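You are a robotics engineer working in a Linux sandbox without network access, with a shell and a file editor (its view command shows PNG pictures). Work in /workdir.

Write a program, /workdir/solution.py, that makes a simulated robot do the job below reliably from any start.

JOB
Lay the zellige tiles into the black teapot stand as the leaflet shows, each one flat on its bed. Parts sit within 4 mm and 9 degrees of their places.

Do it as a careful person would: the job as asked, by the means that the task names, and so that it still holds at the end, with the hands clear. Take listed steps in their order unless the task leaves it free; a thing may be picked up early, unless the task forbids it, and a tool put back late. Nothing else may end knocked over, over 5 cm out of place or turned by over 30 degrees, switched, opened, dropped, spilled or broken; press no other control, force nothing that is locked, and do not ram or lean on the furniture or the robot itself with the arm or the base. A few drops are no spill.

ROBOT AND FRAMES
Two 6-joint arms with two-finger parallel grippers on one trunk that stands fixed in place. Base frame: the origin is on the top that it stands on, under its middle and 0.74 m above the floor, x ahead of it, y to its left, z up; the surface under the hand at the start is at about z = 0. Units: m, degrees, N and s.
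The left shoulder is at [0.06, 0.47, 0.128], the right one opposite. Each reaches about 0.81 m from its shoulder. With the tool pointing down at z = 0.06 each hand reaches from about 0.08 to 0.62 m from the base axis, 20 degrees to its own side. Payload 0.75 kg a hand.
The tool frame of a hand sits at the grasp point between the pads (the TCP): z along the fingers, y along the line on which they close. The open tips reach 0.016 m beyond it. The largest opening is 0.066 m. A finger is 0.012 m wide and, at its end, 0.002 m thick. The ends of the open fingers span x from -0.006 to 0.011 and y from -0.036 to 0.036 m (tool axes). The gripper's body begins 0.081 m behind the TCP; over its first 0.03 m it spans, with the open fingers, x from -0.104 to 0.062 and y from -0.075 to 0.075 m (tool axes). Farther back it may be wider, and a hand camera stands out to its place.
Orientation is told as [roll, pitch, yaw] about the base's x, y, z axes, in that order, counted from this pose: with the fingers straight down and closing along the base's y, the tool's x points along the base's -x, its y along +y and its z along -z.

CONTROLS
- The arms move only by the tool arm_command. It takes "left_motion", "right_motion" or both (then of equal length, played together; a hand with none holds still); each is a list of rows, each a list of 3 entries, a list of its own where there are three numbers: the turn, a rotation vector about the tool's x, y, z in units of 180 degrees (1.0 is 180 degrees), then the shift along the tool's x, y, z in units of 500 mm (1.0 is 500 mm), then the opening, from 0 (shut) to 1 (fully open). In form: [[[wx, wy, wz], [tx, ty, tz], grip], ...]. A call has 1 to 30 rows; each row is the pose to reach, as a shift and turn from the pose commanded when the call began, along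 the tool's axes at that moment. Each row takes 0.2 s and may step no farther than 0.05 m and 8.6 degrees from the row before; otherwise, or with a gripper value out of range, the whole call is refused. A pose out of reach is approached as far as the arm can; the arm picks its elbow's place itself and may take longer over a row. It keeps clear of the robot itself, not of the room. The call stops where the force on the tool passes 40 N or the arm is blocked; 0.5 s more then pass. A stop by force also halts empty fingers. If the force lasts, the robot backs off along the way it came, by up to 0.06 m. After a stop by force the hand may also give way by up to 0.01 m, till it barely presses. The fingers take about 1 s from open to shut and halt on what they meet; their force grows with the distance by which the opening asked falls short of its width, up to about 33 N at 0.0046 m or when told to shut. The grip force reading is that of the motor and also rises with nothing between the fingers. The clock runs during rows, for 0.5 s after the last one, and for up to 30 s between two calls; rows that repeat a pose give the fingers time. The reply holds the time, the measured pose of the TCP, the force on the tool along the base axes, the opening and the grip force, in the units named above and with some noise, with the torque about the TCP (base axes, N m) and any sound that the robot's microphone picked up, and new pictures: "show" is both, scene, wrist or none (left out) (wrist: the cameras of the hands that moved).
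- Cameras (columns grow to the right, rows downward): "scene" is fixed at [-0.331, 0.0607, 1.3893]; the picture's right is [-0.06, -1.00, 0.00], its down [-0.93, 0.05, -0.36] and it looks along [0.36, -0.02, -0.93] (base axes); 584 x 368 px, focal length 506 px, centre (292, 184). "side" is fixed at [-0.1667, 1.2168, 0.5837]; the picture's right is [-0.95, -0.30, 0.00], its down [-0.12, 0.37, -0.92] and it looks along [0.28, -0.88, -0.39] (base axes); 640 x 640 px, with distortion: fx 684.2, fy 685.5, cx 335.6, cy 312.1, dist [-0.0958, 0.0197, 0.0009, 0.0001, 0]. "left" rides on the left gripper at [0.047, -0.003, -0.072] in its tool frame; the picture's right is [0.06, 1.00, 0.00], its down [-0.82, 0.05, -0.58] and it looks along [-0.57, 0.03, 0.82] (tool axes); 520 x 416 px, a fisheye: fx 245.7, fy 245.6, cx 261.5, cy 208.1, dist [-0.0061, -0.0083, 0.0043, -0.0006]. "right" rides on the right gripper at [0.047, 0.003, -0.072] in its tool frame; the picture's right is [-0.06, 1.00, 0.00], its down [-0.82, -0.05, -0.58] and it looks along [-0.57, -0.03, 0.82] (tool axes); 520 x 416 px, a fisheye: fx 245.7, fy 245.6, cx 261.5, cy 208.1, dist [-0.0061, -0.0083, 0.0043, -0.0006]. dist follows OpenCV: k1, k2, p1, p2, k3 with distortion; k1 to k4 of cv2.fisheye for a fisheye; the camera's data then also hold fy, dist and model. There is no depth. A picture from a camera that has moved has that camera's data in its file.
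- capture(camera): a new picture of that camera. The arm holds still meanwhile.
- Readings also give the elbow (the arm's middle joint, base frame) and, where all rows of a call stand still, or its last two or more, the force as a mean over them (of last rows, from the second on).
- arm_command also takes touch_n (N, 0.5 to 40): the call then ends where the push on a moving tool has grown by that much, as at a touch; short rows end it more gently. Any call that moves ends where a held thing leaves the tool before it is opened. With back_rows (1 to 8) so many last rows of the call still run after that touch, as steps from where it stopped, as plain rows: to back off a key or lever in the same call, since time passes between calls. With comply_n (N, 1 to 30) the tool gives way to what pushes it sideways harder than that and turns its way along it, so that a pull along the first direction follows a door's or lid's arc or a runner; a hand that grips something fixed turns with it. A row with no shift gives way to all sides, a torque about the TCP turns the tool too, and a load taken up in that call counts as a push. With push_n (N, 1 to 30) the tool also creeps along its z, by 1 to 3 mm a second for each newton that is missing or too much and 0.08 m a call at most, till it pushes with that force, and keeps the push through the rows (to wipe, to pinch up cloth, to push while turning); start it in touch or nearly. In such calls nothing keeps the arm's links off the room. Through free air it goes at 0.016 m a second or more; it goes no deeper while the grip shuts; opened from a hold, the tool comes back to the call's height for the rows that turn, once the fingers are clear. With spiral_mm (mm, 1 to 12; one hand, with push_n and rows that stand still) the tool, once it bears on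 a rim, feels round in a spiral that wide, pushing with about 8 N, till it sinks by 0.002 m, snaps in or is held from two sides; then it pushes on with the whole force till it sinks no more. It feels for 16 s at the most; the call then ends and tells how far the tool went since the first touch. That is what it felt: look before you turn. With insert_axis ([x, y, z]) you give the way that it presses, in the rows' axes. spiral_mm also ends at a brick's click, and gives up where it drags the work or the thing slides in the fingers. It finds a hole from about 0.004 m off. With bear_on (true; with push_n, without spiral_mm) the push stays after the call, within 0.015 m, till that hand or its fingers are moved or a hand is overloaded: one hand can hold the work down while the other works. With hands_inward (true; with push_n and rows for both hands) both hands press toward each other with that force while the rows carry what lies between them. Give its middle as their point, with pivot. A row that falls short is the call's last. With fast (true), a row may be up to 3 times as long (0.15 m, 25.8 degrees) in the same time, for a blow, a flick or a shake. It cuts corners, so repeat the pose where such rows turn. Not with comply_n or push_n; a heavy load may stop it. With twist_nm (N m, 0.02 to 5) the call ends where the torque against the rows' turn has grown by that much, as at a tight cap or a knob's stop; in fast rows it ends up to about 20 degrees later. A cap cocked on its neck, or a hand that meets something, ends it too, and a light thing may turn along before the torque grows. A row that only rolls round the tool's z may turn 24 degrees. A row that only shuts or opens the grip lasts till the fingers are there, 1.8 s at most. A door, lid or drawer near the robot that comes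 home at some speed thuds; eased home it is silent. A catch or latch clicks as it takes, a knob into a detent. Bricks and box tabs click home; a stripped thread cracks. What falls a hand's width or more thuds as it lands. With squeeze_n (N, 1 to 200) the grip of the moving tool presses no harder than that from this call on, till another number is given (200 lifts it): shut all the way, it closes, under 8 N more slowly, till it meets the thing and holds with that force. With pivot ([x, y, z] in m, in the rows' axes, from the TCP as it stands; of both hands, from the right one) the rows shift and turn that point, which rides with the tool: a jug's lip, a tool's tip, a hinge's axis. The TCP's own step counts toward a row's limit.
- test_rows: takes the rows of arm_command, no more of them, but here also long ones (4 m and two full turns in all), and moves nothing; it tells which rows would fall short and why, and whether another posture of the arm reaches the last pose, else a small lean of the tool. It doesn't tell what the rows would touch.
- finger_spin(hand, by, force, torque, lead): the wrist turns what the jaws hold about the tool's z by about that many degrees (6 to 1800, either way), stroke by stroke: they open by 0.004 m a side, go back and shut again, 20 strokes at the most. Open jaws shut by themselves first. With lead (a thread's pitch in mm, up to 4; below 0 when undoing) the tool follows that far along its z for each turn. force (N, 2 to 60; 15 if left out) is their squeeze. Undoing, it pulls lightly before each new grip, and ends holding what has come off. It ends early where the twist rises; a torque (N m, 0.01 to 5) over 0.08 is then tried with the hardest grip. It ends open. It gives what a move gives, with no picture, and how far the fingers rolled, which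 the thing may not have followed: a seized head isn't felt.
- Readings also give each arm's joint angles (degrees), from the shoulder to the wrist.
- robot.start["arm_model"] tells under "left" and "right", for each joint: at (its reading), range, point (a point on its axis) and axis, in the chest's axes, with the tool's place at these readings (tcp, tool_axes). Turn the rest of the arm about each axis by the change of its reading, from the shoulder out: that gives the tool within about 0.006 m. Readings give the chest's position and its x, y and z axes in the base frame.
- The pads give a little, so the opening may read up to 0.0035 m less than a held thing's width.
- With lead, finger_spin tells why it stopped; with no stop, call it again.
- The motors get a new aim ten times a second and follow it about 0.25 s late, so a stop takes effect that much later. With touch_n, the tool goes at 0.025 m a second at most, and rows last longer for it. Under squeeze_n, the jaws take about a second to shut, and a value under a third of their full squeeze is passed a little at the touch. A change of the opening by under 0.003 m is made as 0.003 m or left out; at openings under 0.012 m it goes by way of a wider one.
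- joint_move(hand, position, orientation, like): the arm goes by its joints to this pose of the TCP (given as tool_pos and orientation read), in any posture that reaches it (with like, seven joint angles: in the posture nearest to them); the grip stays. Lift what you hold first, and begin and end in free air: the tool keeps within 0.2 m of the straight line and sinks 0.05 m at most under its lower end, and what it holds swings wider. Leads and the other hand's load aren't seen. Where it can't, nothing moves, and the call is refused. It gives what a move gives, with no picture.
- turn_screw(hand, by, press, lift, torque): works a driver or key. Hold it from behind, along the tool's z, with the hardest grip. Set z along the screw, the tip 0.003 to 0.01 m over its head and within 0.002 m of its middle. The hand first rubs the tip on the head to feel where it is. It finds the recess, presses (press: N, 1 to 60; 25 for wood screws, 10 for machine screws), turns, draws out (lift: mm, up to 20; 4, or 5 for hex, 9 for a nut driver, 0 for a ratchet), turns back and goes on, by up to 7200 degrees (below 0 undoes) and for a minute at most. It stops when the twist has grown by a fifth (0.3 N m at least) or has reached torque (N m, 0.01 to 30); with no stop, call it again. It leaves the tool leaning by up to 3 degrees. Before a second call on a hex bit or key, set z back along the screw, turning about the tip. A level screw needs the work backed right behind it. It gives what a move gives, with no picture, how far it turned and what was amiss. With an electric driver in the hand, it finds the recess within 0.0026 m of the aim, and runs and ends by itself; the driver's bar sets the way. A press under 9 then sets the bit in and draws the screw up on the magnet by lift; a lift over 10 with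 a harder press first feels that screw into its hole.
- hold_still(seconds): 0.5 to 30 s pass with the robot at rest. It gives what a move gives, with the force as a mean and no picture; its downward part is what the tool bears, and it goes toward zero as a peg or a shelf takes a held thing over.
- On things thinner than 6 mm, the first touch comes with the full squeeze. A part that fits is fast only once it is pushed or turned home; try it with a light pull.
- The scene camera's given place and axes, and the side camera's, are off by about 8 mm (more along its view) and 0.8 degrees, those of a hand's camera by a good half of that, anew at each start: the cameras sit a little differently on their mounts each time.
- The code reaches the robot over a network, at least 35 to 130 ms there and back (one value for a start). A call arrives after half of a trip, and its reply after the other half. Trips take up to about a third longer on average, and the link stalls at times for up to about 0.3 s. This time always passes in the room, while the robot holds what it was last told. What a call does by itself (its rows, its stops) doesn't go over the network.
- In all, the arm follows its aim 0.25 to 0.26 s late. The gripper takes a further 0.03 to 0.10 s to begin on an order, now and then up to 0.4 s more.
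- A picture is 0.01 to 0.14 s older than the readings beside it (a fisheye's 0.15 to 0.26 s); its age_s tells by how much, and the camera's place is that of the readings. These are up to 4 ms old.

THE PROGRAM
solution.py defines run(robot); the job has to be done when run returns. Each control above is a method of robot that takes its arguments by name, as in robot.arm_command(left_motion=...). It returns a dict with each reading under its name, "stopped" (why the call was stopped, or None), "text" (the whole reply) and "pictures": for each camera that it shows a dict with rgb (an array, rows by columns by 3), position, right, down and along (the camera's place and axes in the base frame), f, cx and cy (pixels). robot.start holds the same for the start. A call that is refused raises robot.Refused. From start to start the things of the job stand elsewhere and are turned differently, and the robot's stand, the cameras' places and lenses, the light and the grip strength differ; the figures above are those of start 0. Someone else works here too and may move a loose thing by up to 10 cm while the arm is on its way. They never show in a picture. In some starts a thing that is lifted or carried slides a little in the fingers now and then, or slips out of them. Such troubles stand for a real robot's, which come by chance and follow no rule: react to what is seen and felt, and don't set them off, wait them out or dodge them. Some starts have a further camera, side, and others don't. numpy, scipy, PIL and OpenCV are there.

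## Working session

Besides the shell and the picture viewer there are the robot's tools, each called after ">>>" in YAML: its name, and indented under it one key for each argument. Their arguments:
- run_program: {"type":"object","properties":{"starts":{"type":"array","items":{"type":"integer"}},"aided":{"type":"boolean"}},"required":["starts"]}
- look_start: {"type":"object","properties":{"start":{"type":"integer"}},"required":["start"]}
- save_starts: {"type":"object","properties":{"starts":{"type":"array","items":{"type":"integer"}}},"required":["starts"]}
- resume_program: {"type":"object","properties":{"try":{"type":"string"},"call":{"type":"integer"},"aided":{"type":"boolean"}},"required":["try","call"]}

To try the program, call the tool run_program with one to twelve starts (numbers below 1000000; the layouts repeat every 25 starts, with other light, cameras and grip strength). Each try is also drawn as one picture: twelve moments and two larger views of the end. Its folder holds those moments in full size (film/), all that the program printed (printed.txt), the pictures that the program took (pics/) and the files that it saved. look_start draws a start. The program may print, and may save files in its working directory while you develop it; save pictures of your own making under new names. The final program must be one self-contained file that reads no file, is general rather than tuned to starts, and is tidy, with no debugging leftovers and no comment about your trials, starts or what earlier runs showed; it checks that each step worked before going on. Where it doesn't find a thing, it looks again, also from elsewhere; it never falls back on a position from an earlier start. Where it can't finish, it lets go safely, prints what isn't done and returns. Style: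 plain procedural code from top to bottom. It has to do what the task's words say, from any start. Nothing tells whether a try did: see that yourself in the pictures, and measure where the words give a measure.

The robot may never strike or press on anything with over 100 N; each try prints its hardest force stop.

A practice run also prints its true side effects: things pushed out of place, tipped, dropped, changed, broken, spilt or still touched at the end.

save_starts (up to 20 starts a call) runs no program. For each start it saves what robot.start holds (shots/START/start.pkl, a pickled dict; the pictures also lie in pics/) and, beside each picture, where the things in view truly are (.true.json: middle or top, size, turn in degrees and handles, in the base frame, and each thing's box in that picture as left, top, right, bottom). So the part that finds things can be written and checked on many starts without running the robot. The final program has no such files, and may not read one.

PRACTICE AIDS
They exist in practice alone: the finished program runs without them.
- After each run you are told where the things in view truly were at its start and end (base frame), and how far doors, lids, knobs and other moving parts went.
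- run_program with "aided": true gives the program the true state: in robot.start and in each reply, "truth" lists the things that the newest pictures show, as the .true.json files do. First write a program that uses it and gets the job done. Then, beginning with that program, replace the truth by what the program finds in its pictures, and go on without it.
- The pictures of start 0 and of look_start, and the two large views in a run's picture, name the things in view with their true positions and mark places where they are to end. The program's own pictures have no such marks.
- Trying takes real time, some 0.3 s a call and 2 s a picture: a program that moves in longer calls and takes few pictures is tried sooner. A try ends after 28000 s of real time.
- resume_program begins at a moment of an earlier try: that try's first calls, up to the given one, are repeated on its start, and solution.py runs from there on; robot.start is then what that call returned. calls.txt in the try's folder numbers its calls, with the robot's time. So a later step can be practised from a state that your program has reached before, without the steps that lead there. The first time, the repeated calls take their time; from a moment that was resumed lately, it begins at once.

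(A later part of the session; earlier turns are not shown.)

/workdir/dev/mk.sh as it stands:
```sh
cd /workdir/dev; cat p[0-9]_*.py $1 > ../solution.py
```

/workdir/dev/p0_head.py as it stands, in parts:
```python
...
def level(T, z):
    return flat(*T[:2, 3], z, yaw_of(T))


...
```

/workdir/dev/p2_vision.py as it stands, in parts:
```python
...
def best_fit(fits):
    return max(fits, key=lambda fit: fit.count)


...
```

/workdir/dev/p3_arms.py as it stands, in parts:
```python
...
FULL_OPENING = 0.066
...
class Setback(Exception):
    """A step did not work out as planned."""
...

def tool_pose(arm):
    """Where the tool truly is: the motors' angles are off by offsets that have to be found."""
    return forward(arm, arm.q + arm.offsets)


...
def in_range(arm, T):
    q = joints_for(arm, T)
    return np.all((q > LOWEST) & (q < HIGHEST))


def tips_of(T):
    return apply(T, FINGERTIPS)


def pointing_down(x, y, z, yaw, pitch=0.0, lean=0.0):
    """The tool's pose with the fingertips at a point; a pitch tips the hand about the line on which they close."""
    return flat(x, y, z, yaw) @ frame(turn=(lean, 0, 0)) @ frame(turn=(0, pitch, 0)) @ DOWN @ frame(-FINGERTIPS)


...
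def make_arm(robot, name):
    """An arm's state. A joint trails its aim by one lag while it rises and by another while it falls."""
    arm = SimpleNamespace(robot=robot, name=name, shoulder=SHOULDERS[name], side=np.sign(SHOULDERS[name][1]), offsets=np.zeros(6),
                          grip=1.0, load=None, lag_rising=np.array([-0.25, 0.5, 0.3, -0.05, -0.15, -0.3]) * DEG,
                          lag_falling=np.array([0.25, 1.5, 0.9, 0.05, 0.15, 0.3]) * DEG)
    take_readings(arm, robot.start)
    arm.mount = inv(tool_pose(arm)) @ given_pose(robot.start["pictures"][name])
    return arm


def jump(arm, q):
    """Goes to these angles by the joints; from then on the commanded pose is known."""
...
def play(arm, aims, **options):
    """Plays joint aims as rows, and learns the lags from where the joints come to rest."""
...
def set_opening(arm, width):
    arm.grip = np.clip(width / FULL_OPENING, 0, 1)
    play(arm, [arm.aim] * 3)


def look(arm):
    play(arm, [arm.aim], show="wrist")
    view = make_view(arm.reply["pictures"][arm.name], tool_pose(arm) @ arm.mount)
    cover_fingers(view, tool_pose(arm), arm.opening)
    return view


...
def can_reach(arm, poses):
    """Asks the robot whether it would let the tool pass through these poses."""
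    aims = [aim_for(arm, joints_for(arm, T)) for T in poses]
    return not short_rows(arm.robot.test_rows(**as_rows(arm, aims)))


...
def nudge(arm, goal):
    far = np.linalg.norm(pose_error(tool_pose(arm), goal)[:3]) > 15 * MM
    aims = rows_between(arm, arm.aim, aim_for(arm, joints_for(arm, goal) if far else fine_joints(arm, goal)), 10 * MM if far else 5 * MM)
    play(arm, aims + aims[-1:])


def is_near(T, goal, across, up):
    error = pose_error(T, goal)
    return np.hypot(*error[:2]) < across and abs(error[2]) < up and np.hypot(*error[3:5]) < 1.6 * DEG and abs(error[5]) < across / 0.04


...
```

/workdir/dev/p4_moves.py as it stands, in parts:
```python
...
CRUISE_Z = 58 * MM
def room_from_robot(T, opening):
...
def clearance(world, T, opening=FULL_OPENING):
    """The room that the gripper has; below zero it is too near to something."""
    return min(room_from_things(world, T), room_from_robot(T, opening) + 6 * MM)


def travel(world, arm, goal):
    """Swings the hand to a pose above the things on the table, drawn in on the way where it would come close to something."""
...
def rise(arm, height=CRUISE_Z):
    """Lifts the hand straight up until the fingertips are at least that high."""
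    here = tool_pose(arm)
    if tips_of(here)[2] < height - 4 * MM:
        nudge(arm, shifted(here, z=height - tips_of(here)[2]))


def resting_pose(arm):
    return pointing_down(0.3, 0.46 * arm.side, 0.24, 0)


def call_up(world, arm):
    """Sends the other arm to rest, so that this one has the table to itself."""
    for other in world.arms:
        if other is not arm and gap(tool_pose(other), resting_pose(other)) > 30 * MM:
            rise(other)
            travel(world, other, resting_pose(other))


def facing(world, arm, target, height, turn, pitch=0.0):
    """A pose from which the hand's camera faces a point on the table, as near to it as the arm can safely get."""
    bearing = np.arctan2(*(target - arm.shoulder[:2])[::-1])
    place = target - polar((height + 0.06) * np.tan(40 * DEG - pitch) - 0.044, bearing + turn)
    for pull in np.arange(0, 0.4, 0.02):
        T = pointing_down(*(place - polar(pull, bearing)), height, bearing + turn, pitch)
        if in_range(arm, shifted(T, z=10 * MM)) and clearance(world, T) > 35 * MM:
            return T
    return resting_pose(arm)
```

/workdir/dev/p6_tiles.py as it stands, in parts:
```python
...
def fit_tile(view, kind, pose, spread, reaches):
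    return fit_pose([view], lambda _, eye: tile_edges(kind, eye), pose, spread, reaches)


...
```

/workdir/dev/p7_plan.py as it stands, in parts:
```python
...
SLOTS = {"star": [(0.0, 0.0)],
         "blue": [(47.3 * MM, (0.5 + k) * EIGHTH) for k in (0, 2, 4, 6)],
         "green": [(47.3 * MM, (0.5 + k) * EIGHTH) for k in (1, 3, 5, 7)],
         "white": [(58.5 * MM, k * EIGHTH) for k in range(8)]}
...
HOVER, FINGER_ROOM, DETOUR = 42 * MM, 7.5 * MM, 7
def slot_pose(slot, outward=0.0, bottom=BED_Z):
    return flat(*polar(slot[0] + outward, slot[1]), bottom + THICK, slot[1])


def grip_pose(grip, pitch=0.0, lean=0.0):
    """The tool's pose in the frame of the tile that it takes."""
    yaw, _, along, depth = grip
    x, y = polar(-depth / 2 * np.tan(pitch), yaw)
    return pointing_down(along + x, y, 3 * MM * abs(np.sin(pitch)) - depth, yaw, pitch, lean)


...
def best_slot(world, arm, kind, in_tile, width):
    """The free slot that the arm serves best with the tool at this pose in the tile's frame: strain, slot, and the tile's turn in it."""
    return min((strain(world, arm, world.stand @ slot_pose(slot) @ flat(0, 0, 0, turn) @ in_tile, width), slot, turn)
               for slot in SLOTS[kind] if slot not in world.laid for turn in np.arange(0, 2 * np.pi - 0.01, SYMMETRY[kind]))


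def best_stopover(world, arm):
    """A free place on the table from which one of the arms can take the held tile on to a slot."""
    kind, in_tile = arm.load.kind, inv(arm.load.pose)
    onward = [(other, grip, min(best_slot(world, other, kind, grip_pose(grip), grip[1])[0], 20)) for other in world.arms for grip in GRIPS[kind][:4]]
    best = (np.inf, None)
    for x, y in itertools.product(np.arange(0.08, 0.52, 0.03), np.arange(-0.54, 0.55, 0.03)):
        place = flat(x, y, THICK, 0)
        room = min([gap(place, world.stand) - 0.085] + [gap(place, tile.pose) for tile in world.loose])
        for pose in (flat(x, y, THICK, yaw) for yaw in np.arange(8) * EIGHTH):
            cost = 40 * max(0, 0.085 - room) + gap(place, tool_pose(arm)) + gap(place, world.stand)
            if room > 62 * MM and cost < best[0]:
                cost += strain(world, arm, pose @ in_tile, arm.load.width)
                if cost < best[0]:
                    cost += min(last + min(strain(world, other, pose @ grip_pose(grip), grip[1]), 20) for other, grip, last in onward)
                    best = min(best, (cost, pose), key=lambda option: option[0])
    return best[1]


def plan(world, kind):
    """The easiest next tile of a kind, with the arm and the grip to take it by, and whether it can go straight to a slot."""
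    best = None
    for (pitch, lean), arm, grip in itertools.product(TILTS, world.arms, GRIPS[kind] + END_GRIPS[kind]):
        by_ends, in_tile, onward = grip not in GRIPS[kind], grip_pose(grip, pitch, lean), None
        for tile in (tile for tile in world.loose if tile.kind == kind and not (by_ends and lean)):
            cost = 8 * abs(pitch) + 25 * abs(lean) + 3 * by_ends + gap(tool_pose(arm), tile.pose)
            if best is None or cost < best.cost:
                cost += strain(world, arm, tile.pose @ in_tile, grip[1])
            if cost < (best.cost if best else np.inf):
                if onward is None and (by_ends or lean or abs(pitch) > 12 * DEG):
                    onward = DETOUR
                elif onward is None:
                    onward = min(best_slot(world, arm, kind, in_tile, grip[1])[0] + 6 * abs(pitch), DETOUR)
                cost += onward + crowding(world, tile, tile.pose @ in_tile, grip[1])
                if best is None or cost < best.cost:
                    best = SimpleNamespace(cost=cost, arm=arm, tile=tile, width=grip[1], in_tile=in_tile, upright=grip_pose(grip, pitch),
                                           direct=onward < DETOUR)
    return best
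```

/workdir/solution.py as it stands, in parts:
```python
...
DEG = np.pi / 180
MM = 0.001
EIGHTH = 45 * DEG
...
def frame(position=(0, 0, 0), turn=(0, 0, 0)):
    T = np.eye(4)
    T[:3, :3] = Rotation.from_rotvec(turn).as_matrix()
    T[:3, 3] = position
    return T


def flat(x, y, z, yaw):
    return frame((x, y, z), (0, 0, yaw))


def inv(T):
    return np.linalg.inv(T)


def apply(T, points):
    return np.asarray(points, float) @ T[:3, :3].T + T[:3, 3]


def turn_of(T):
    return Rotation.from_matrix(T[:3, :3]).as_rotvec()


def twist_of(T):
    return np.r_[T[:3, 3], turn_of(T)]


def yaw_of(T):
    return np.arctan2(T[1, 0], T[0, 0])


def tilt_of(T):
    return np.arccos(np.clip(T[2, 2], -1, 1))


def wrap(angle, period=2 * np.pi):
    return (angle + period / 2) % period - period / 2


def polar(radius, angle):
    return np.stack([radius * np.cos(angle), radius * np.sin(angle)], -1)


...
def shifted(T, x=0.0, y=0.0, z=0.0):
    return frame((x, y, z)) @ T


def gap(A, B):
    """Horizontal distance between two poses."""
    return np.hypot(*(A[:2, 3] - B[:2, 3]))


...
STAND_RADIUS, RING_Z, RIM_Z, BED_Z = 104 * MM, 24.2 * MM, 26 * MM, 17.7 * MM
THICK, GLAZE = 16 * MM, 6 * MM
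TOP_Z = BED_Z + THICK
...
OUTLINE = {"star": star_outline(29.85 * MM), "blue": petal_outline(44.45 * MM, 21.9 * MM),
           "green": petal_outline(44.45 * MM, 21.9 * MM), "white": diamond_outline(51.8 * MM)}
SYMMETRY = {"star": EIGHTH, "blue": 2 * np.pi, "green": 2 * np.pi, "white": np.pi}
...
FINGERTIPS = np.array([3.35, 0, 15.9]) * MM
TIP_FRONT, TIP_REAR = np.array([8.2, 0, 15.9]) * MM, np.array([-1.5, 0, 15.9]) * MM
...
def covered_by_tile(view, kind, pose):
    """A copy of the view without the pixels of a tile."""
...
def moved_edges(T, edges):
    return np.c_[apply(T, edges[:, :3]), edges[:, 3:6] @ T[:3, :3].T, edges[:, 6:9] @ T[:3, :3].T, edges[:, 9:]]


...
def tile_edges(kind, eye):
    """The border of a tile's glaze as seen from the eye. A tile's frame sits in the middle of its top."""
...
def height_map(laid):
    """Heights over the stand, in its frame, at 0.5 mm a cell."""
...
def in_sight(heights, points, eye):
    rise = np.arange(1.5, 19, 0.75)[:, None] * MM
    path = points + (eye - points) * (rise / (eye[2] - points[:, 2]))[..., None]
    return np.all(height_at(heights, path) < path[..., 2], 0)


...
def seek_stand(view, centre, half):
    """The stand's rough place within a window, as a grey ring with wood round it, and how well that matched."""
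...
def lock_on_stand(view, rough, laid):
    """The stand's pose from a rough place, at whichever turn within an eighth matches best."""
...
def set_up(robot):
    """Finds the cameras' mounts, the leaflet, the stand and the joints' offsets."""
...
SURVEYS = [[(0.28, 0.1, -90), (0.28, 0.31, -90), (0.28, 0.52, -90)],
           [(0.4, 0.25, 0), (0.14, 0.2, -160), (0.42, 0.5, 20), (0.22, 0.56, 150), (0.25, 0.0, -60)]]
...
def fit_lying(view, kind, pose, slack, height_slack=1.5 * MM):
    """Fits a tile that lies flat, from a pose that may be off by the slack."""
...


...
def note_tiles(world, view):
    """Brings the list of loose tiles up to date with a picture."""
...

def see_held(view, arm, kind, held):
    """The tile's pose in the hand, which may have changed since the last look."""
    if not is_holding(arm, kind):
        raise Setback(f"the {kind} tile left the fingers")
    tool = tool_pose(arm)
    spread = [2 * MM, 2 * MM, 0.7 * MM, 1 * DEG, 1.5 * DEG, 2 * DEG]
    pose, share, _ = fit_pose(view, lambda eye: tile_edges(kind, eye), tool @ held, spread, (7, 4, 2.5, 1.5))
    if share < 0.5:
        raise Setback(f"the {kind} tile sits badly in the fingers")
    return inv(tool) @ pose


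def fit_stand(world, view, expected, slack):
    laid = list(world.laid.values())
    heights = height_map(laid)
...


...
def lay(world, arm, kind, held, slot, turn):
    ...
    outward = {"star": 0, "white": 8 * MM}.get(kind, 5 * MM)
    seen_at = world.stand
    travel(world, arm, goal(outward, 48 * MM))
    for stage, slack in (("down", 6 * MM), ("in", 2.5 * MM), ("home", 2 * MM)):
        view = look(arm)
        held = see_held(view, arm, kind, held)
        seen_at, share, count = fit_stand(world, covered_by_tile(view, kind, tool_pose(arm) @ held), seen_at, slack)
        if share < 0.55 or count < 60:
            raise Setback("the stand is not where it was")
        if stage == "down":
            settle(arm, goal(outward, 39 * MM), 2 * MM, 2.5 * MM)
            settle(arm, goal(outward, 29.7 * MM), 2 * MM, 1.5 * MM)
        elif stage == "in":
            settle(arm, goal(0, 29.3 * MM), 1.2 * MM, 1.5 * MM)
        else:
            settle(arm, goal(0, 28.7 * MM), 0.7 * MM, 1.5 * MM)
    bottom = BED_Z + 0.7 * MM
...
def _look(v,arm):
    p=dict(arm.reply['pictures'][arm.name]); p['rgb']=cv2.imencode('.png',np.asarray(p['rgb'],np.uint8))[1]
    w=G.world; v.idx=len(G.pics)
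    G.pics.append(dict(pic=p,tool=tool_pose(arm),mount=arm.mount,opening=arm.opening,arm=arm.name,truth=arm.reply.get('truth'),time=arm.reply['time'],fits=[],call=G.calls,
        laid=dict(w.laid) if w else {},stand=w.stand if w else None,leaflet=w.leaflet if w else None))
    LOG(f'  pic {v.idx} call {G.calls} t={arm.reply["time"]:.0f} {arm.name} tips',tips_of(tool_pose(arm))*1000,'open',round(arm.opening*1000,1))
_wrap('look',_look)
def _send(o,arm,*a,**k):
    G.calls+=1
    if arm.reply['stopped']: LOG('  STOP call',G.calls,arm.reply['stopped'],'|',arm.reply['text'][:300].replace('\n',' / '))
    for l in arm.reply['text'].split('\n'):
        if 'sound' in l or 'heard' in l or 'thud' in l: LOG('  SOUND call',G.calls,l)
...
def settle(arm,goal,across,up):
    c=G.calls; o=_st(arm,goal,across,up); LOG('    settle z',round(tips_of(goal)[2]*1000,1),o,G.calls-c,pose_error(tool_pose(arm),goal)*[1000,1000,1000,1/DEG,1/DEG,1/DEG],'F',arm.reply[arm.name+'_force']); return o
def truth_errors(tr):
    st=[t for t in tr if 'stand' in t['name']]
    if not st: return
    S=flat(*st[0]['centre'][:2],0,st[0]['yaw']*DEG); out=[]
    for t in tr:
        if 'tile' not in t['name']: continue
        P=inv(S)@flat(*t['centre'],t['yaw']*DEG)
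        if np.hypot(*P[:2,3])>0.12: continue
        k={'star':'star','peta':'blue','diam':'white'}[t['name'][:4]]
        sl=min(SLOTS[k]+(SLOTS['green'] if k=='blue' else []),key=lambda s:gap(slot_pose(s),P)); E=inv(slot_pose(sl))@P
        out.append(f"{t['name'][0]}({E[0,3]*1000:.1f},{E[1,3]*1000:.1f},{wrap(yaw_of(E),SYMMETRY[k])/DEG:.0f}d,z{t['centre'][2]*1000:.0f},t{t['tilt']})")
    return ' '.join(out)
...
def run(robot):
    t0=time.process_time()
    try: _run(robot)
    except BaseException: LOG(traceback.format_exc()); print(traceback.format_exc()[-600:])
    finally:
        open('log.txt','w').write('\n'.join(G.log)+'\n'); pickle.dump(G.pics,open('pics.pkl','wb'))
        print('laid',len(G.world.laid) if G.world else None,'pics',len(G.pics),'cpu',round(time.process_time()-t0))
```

```bash
cd /workdir/dev; cat > p8_check.py <<'E'

# ---------------------------------------------------------------- checking the mosaic

def see_stand(world, view, expected, slack):
    """The stand's pose in a picture, when it is within the slack of where it is expected."""
    spread = [2 * slack, 2 * slack, 1.5 * MM, 0.7 * DEG, 0.7 * DEG, 2 * DEG]
    fit = fit_stand(view, list(world.laid.values()), expected, spread, np.geomspace(slack / (0.5 * MM), 1.5, 5))
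    if fit.share < 0.4 or fit.count < 60:
        raise Setback("the stand is not where it was")
    return fit.pose


def from_stand(view, stand):
    """A copy of the view with its camera told in the stand's frame."""
    return SimpleNamespace(**{**vars(view), "pose": inv(stand) @ view.pose})


def fit_among(views, others, kind, pose, spread, reaches):
    """Fits a tile on the stand by those of its edges that the rim and the other tiles leave in sight."""
    def edges_at(pose, eye):
        edges = tile_edges(kind, eye)
        return edges[in_sight(heights, apply(pose, edges[:, :3] + 0.7 * MM * edges[:, 6:9]) + (0, 0, 0.5 * MM), apply(pose, eye))]

    heights = height_map(others)
    return fit_pose(views, edges_at, pose, spread, reaches)


def is_seated(world, views, kind, slot):
    """Whether the tile lies flat on the bed in its slot."""
    others = [tile for other, tile in world.laid.items() if other != slot]
    spread = [2.5 * MM, 2.5 * MM, 0.7 * MM * len(views), 1 * DEG * len(views), 1 * DEG * len(views), 4 * DEG]
    fit = fit_among(views, others, kind, slot_pose(slot), spread, (5, 3.5, 2.5, 1.5))
    error = twist_of(inv(slot_pose(slot)) @ fit.pose)
    return fit.share > 0.4 and np.hypot(*error[:2]) < 3.4 * MM and error[2] < 2.5 * MM and tilt_of(fit.pose) < 5 * DEG and abs(error[5]) < 8 * DEG


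def look_at_stand(world, arm, turn):
    """A picture from above the stand, told in the stand's frame; finds the stand anew if it has been moved."""
    for height in (0.13, 0.25):
        bearing = np.arctan2(*(world.stand[:2, 3] - arm.shoulder[:2])[::-1]) + turn
        travel(world, arm, safely(world, arm, pointing_down(*world.stand[:2, 3], height, bearing)))
        view = look(arm)
        if arm.load:
            view = covered_by_tile(view, arm.load.kind, tool_pose(arm) @ arm.load.pose)
        rough, _ = seek_stand(view, world.stand[:2, 3], (0.15, 0.15))
        laid = list(world.laid.values())
        fit = fit_stand(view, laid, world.stand, [10 * MM] * 3 + [2 * DEG] * 3, (9, 6, 4, 2.5, 1.5))
        if fit.share < 0.45:
            fit = lock_on_stand(view, rough @ flat(0, 0, 0, yaw_of(world.stand)), laid)
        if fit.share > 0.45 and fit.count > 100:
            if gap(fit.pose, world.stand) > 5 * MM or abs(yaw_of(inv(world.stand) @ fit.pose)) > 3 * DEG:
                world.stand = level(fit.pose, 0)
            return from_stand(view, fit.pose)
    raise Setback("the stand could not be found again")


def inspect(world):
    """Looks at the mosaic from three sides and strikes from the list of laid tiles those that are not seated."""
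    arm = min(world.arms, key=lambda arm: np.linalg.norm(world.stand[:2, 3] - arm.shoulder[:2]))
    call_up(world, arm)
    rise(arm)
    arm.grip = 1.0
    views = [look_at_stand(world, arm, turn * DEG) for turn in (-110, 0, 110)]
    world.laid = {slot: tile for slot, tile in world.laid.items() if is_seated(world, views, tile[0], slot)}
    return views
E
cat > p8_work.py <<'E'

# ---------------------------------------------------------------- taking and laying a tile

def forget(world, tile):
    world.loose = [other for other in world.loose if other is not tile]


def is_holding(arm, width):
    return -5 * MM < arm.opening - width < 2.5 * MM


def close_on(world, job, goal):
    """Lowers the open fingers round the tile, shuts them and lifts it."""
    arm = job.arm
    settle(arm, shifted(goal, z=job.depth + 4 * MM), 2.5 * MM, 4.5 * MM)
    settle(arm, goal, 1.8 * MM, 0.7 * MM, 8)
    set_opening(arm, 0)
    if not is_holding(arm, job.width):
        raise Setback(f"the fingers did not close on the {job.tile.kind} tile")
    # The pads centre and square the tile, but leave the errors along them.
    error = twist_of(frame(-FINGERTIPS) @ inv(tool_pose(arm)) @ goal @ frame(FINGERTIPS)) * (1, 0, 1, 0, 1, 0)
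    held = frame(FINGERTIPS) @ frame(error[:3], error[3:]) @ frame(-FINGERTIPS) @ inv(job.upright)
    arm.load = SimpleNamespace(kind=job.tile.kind, width=job.width, pose=held)
    rise(arm, max(CRUISE_Z, tips_of(goal)[2] + 25 * MM))


def take(world, job):
    """Takes a tile from the table; tells whether it lay as expected."""
    arm, kind = job.arm, job.tile.kind
    call_up(world, arm)
    rise(arm)
    arm.task = job.tile.pose @ job.in_tile
    arm.grip = min((job.width + 2 * FINGER_ROOM) / FULL_OPENING, 1)
    travel(world, arm, shifted(arm.task, z=HOVER))
    forget(world, job.tile)
    found = note_tiles(world, look(arm))
    tile = next((tile for tile in found if tile.kind == kind and gap(tile.pose, job.tile.pose) < 15 * MM), None)
    if tile is None:
        raise Setback(f"the {kind} tile is not where it was")
    turn = wrap(yaw_of(tile.pose) - yaw_of(job.tile.pose), SYMMETRY[kind])
    if abs(turn) > 12 * DEG:
        return False
    pose = flat(*tile.pose[:3, 3], yaw_of(job.tile.pose) + turn)
    goal = pose @ job.in_tile
    if not can_reach(arm, [shifted(goal, z=20 * MM), goal] + [shifted(goal, *polar(2.5 * MM, k * np.pi / 2), -4 * MM) for k in range(4)]):
        world.failed.append((arm, arm.task))
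        return False
    settle(arm, shifted(goal, z=job.depth + 8 * MM), 2.5 * MM, 3 * MM)
    fit = fit_lying(look(arm), kind, pose, 2.5 * MM, 0.7 * MM)
    if fit.share < 0.45:
        raise Setback(f"the {kind} tile could not be made out")
    forget(world, tile)
    close_on(world, job, level(fit.pose, fit.pose[2, 3]) @ job.in_tile)
    return True


def see_held(view, arm):
    """Brings the tile's pose in the hand up to date, for it may have slid."""
    load, tool = arm.load, tool_pose(arm)
    if not is_holding(arm, load.width):
        raise Setback(f"the {load.kind} tile left the fingers")
    fit = fit_tile(view, load.kind, tool @ load.pose, [2 * MM, 2 * MM, 0.7 * MM, 1 * DEG, 1.5 * DEG, 2 * DEG], (7, 4, 2.5, 1.5))
    if fit.share < 0.8:
        slid = best_fit(fit_tile(view, load.kind, tool @ frame((x * MM, 0, z * MM)) @ load.pose, [2 * MM] * 3 + [1 * DEG, 2 * DEG, 2 * DEG], (5, 3, 2, 1.5))
                        for x in (-5, 0, 5) for z in (-3, 0, 3))
        fit = slid if slid.count > 1.25 * fit.count else fit
    if fit.share < 0.45:
        raise Setback(f"the {load.kind} tile sits badly in the fingers")
    load.pose = inv(tool) @ fit.pose


def let_go(arm, margin):
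    set_opening(arm, arm.load.width + 2 * margin)
    arm.load = None
    nudge(arm, shifted(tool_pose(arm), z=12 * MM))
    rise(arm)


def put_down(world, arm):
    """Sets the held tile down on a free part of the table."""
    load, place = arm.load, best_stopover(world, arm)
    if place is None:
        raise Setback(f"there is no room to put the {load.kind} tile down")
    arm.task = goal = place @ inv(load.pose)
    travel(world, arm, shifted(goal, z=HOVER + 6 * MM))
    settle(arm, shifted(goal, z=10 * MM), 6 * MM, 3 * MM, 4)
    settle(arm, shifted(goal, z=0.5 * MM), 6 * MM, 1.2 * MM, 4)
    world.loose.append(SimpleNamespace(kind=load.kind, pose=level(tool_pose(arm) @ load.pose, THICK), seen_from=1))
    let_go(arm, 6 * MM)


def lay(world, arm):
    """Lowers the held tile over the rim, slides it in between its neighbours, and lets it down on the bed."""
    def goal(bottom, outward=0.0, aside=0.0):
        return stand @ slot_pose(slot, outward, bottom) @ flat(0, aside, 0, turn) @ inv(load.pose)

    def look_again(slack):
        view = look(arm)
        see_held(view, arm)
        return see_stand(world, covered_by_tile(view, load.kind, tool_pose(arm) @ load.pose), stand, slack)

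    load, stand = arm.load, world.stand
    cost, slot, turn = best_slot(world, arm, load.kind, inv(load.pose), load.width)
    if cost == np.inf:
        return put_down(world, arm)
    entry = {"star": 0, "white": 8 * MM}.get(load.kind, 5 * MM)
    arm.task = goal(BED_Z)
    travel(world, arm, goal(48 * MM, entry))
    stand = look_again(6 * MM)
    settle(arm, goal(39 * MM, entry), 2 * MM, 2.5 * MM)
    settle(arm, goal(29.7 * MM, entry), 2 * MM, 1.5 * MM, 8)
    stand = look_again(2.5 * MM)
    settle(arm, goal(29.3 * MM), 1.2 * MM, 1.5 * MM, 6)
    for outward, aside in np.array([(0, 0), (-1.2, 0), (-0.6, 1.2), (-0.6, -1.2), (1.2, 0)]) * MM:
        stand = look_again(2 * MM)
        settle(arm, goal(28.7 * MM, outward, aside), 0.7 * MM, 1.5 * MM, 8)
        if load.kind == "white":
            # The diamond falls the last bit, since the inner finger has to stay above the petals.
            lowest_tip = min(apply(inv(stand) @ goal(0), [TIP_FRONT, TIP_REAR])[:, 2])
            stops = [max(TOP_Z + 1.2 * MM - lowest_tip, BED_Z + 0.7 * MM)]
        else:
            stops = [22.5 * MM, BED_Z + 0.7 * MM]
        if all(settle(arm, goal(bottom, outward, aside), 1.5 * MM, up, 3)[2] > -2.7 * MM for bottom, up in zip(stops[::-1], (0.9 * MM, 2 * MM))[::-1]):
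            break
        settle(arm, goal(29.3 * MM), 2 * MM, 1.5 * MM, 4)
    else:
        raise Setback(f"the {load.kind} tile does not go down into its slot")
    let_go(arm, 6 * MM if load.kind == "star" else 3 * MM)
    arm.grip = 1.0
    view = look(arm)
    world.laid[slot] = (load.kind, slot_pose(slot))
    if not is_seated(world, [from_stand(view, see_stand(world, view, stand, 3 * MM))], load.kind, slot):
        raise Setback(f"the {load.kind} tile does not seem to be seated")
E
python3 - <<'E'
def sub(f,a,b,n=1):
    s=open(f).read(); assert s.count(a)>=1,(f,a); open(f,'w').write(s.replace(a,b) if n==0 else s.replace(a,b,n))
def between(f,a,b,new):
    s=open(f).read(); i=s.index(a); j=s.index(b,i) if b else len(s); open(f,'w').write(s[:i]+new+s[j:])
f='p8_work.py'
sub(f,"stops = [max(TOP_Z + 1.2 * MM - lowest_tip, BED_Z + 0.7 * MM)]","stops = [(max(TOP_Z + 1.2 * MM - lowest_tip, BED_Z + 0.7 * MM), 0.9 * MM)]")
sub(f,"stops = [22.5 * MM, BED_Z + 0.7 * MM]","stops = [(22.5 * MM, 2 * MM), (BED_Z + 0.7 * MM, 0.9 * MM)]")
sub(f,"for bottom, up in zip(stops[::-1], (0.9 * MM, 2 * MM))[::-1]):","for bottom, up in stops):")
sub('p7_plan.py',"width=grip[1], in_tile=in_tile, upright=grip_pose(grip, pitch),\n                                           direct","width=grip[1], depth=grip[3], in_tile=in_tile,\n                                           upright=grip_pose(grip, pitch), direct")
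sub('p3_arms.py','load=None,','load=None, task=None,')
between('p4_moves.py','def facing(',None,'''def safely(world, arm, T):
    """The pose, drawn toward the shoulder as far as it takes for the arm to get there safely."""
    bearing = np.arctan2(*(T[:2, 3] - arm.shoulder[:2])[::-1])
    for pull in [*np.arange(0, 0.4, 0.02), *np.arange(0, -0.2, -0.02)]:
        pose = shifted(T, *polar(-pull, bearing))
        if in_range(arm, shifted(pose, z=10 * MM)) and clearance(world, pose) > 30 * MM:
            return pose
    return resting_pose(arm)


def facing(world, arm, target, height, turn, pitch=0.0):
    """A pose from which the hand's camera faces a point on the table."""
    yaw = np.arctan2(*(target - arm.shoulder[:2])[::-1]) + turn
    place = target - polar((height + 0.06) * np.tan(40 * DEG - pitch) - 0.044, yaw)
    return safely(world, arm, pointing_down(*place, height, yaw, pitch))
''')
E
cat > p9_run.py <<'E'

# ---------------------------------------------------------------- the job

def unaccounted(world, kind):
    return len(SLOTS[kind]) - sum(slot in world.laid for slot in SLOTS[kind]) - sum(tile.kind == kind for tile in world.loose)


def survey(world, kinds):
    """Looks over the table until every tile of these kinds is known."""
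    for stops in SURVEYS:
        for arm in sorted(world.arms, key=lambda arm: -gap(tool_pose(arm), resting_pose(arm))):
            for x, y, yaw in stops:
                goal = pointing_down(x, y * arm.side, 0.28, yaw * DEG * arm.side)
                if any(unaccounted(world, kind) > 0 for kind in kinds) and in_range(arm, goal) and clearance(world, goal) > 20 * MM:
                    call_up(world, arm)
                    rise(arm)
                    arm.grip = 1.0
                    travel(world, arm, goal)
                    note_tiles(world, look(arm))


def recover(world, kind):
    """After a setback: empties the hand, and looks where the tile has got to."""
    arm = max(world.arms, key=lambda arm: gap(tool_pose(arm), resting_pose(arm)))
    spot = tips_of(tool_pose(arm))[:2]
    at_stand = np.linalg.norm(spot - world.stand[:2, 3]) < STAND_RADIUS + 40 * MM
    if arm.task is not None:
        world.failed.append((arm, arm.task))
        arm.task = None
    play(arm, [arm.aim] * 2)
    if arm.load and arm.opening < 5 * MM:
        arm.load = None
    if not arm.load:
        set_opening(arm, min(max(arm.opening + 8 * MM, 20 * MM), FULL_OPENING))
    rise(arm)
    if arm.load:
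        if at_stand:
            look_at_stand(world, arm, 0)
        put_down(world, arm)
    arm.grip = 1.0
    rise(arm, 0.12)
    jump(arm, arm.aim)
    if at_stand:
        inspect(world)
    for turn in (0, 100, -100):
        if kind and unaccounted(world, kind) > 0:
            call_up(world, arm)
            yaw = np.arctan2(*(spot - arm.shoulder[:2])[::-1]) + turn * DEG
            travel(world, arm, safely(world, arm, pointing_down(*spot, 0.18, yaw)))
            note_tiles(world, look(arm))


def next_kind(world):
    return next((kind for kind, slots in SLOTS.items() if any(slot not in world.laid for slot in slots)), None)


def advance(world, kind):
    """Brings one tile of the kind to its slot or nearer to it; tells whether there was one to work on."""
    job = plan(world, kind)
    if job is None:
        world.loose = [tile for tile in world.loose if tile.kind != kind]
        survey(world, [kind])
        return plan(world, kind) is not None
    if take(world, job):
        (lay if job.direct else put_down)(world, job.arm)
    job.arm.task = None
    return True


def run(robot):
    world = set_up(robot)
    survey(world, SLOTS)
    troubled, setbacks = False, 0
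    while setbacks < 12:
        kind = next_kind(world)
        try:
            if troubled:
                recover(world, kind)
                troubled = False
            elif kind is None:
                inspect(world)
                if next_kind(world) is None:
                    break
            elif not advance(world, kind):
                setbacks += 6
        except Setback as setback:
            print(setback)
            troubled, setbacks = True, setbacks + 1
    for arm in world.arms:
        rise(arm)
        travel(world, arm, resting_pose(arm))
E
cat > hook.py <<'E'

# ======== dev hooks
import pickle,time,traceback,io,builtins
np.set_printoptions(precision=1,suppress=True,linewidth=200)
G=SimpleNamespace(log=[],pics=[],world=None,n=0,calls=0,truth=None,sb=[])
def LOG(*a): G.log.append(' '.join(str(x) for x in a))
def print(*a): LOG('PRINT call',G.calls,*a); G.sb.append(' '.join(map(str,a)))
def tw(T): return twist_of(T)*[1000,1000,1000,1/DEG,1/DEG,1/DEG]
def _wrap(name,post=None,pre=None):
    f=globals()[name]
    def g(*a,**k):
        if pre: pre(*a,**k)
        o=f(*a,**k)
        if post: post(o,*a,**k)
        return o
    globals()[name]=g
def _look(v,arm):
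    p=dict(arm.reply['pictures'][arm.name]); p['rgb']=cv2.imencode('.png',np.asarray(p['rgb'],np.uint8))[1]
    w=G.world; v.idx=len(G.pics); v.pose0=v.pose; G.truth=arm.reply.get('truth')
    G.pics.append(dict(pic=p,tool=tool_pose(arm),mount=arm.mount,opening=arm.opening,arm=arm.name,truth=arm.reply.get('truth'),time=arm.reply['time'],fits=[],call=G.calls,
        laid=dict(w.laid) if w else {},stand=w.stand if w else None,leaflet=w.leaflet if w else None,load=(arm.load.kind,arm.load.pose) if arm.load else None))
    LOG(f'  pic {v.idx} call {G.calls} t={arm.reply["time"]:.0f} {arm.name} tips',tips_of(tool_pose(arm))*1000,'open',round(arm.opening*1000,1))
_wrap('look',_look)
class Spy:
    def __init__(s,r): s.r=r; s.start=r.start; s.Refused=r.Refused
    def __getattr__(s,n):
        def f(**k):
            o=getattr(s.r,n)(**k); G.calls+=1
            if o.get('stopped'): LOG('  STOP call',G.calls,o['stopped'],'|',{k:v for k,v in o.items() if 'tool_pos' in k or 'grip_w' in k})
            for key,v in o.items():
                if any(x in key for x in ('sound','heard','microphone','short','reach')) and (n!='test_rows' or 'short' in key): LOG('  NOTE call',G.calls,key,str(v)[:140])
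            return o
        return f
def _su(w,r): G.world=w; LOG('setup',[a.offsets/DEG for a in w.arms],tw(w.stand),tw(w.leaflet))
_wrap('set_up',_su)
_fp=fit_pose
def fit_pose(views,edges_at,pose,*a,**k):
    o=_fp(views,edges_at,pose,*a,**k); G.last=o
    for view in views:
        if G.world is not None and hasattr(view,'idx'):
            e=moved_edges(view.pose0@inv(view.pose)@o.pose,edges_at(o.pose,apply(inv(o.pose),view.pose[:3,3])))[:,:3].astype(np.float32)
            F=G.pics[view.idx]['fits']; F.append(((o.pose,o.share,o.count),e))
    return o
_wrap('survey',lambda o,w,*a:LOG('survey',{k:sum(t.kind==k for t in w.loose) for k in OUTLINE}))
_wrap('plan',lambda j,w,k:LOG('PLAN',k,None if j is None else f'{j.arm.name} cost {j.cost:.1f} {j.tile.pose[:3,3]*1000} yaw {yaw_of(j.tile.pose)/DEG:.0f} w {j.width*1000:.0f} pitch {180-tilt_of(j.upright)/DEG:.0f} lean {np.linalg.norm(turn_of(inv(j.upright)@j.in_tile))/DEG:.0f} direct {j.direct} room {room_from_robot(j.tile.pose@j.in_tile,min(j.width+.015,.066))*1000:.0f}'))
_wrap('take',lambda o,w,j:LOG(' take',o,tw(j.arm.load.pose@j.upright) if o else '',round(j.arm.opening*1000,1)))
def _h0(v,arm): G.h=arm.load.pose
def _h1(o,v,arm):
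    f=[x for x in G.pics[v.idx]['fits'] if np.allclose(x[0][0],tool_pose(arm)@arm.load.pose)][0]; n=len(G.pics[v.idx]['fits']); G.pics[v.idx]['fits']=[f]
    LOG('   held d',tw(frame(-FINGERTIPS)@arm.load.pose@inv(G.h)@frame(FINGERTIPS)),f'{f[0][1]:.2f} n{n}','tile',(tool_pose(arm)@arm.load.pose)[:3,3]*1000)
_wrap('see_held',_h1,_h0)
_wrap('see_stand',lambda o,w,v,e,s:LOG('   stand d',tw(inv(e)@o),round(G.last.share,2),round(G.last.count)))
_wrap('look_at_stand',lambda o,w,*a:LOG('   look_at_stand',tw(w.stand),round(G.last.share,2),round(G.last.count)))
_wrap('best_stopover',lambda o,*a:LOG(' stopover',None if o is None else tw(o)))
_wrap('recover',None,lambda *a:LOG('RECOVER'))
_wrap('inspect',lambda o,w:LOG('INSPECTED',len(w.laid),truth_errors(G.truth) if G.truth else ''))
_st=settle
def settle(arm,goal,across,up,*a):
    c=G.calls; o=_st(arm,goal,across,up,*a); LOG('    settle z',round(tips_of(goal)[2]*1000,1),is_near(tool_pose(arm),goal,1.7*across,1.7*up),G.calls-c,o*[1000,1000,1000,1/DEG,1/DEG,1/DEG],'F',arm.reply[arm.name+'_force']); return o
def truth_errors(tr,only=None):
    st=[t for t in tr if 'stand' in t['name']]
    if not st: return
    S=flat(*st[0]['centre'][:2],0,yaw_of(G.world.stand)+wrap(st[0]['yaw']*DEG-yaw_of(G.world.stand),EIGHTH)); out=[]
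    for t in tr:
        if 'tile' not in t['name']: continue
        P=inv(S)@flat(*t['centre'],t['yaw']*DEG)
        if np.hypot(*P[:2,3])>0.12: continue
        k={'star':'star','peta':'blue','diam':'white'}[t['name'][:4]]
        sl=min(SLOTS[k]+(SLOTS['green'] if k=='blue' else []),key=lambda s:gap(slot_pose(s),P)); E=inv(slot_pose(sl))@P
        if only is None or only==sl: out.append(f"{t['name'][0]}({E[0,3]*1000:.1f},{E[1,3]*1000:.1f},{wrap(yaw_of(E),SYMMETRY[k])/DEG:.0f}d,z{t['centre'][2]*1000:.0f},t{t['tilt']})")
    return ' '.join(out)
_wrap('is_seated',lambda o,w,vs,kind,slot:LOG(' SEATED',len(vs),o,kind,round(slot[1]/DEG),tw(inv(slot_pose(slot))@G.last.pose),f'{G.last.share:.2f} {G.last.count:.0f}',truth_errors(G.truth,slot) if G.truth else ''))
_run=run
def run(robot):
    t0=time.process_time()
    try: _run(Spy(robot))
    except BaseException: LOG(traceback.format_exc()); builtins.print(traceback.format_exc()[-400:])
    finally:
        open('log.txt','w').write('\n'.join(G.log)+'\n'); pickle.dump(G.pics,open('pics.pkl','wb'))
        builtins.print('laid',len(G.world.laid) if G.world else None,'cpu',round(time.process_time()-t0),'setbacks',len(G.sb))
E
sh mk.sh hook.py; python3 -c "import ast;ast.parse(open('../solution.py').read())"; python3 -m pyflakes ../solution.py 2>&1 | head; ls p[0-9]_*
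```

```text
python3.13: No module named pyflakes
p0_head.py
p1_shapes.py
p2_vision.py
p3_arms.py
p4_moves.py
p5_setup.py
p6_tiles.py
p7_plan.py
p8_check.py
p8_work.py
p9_run.py
```

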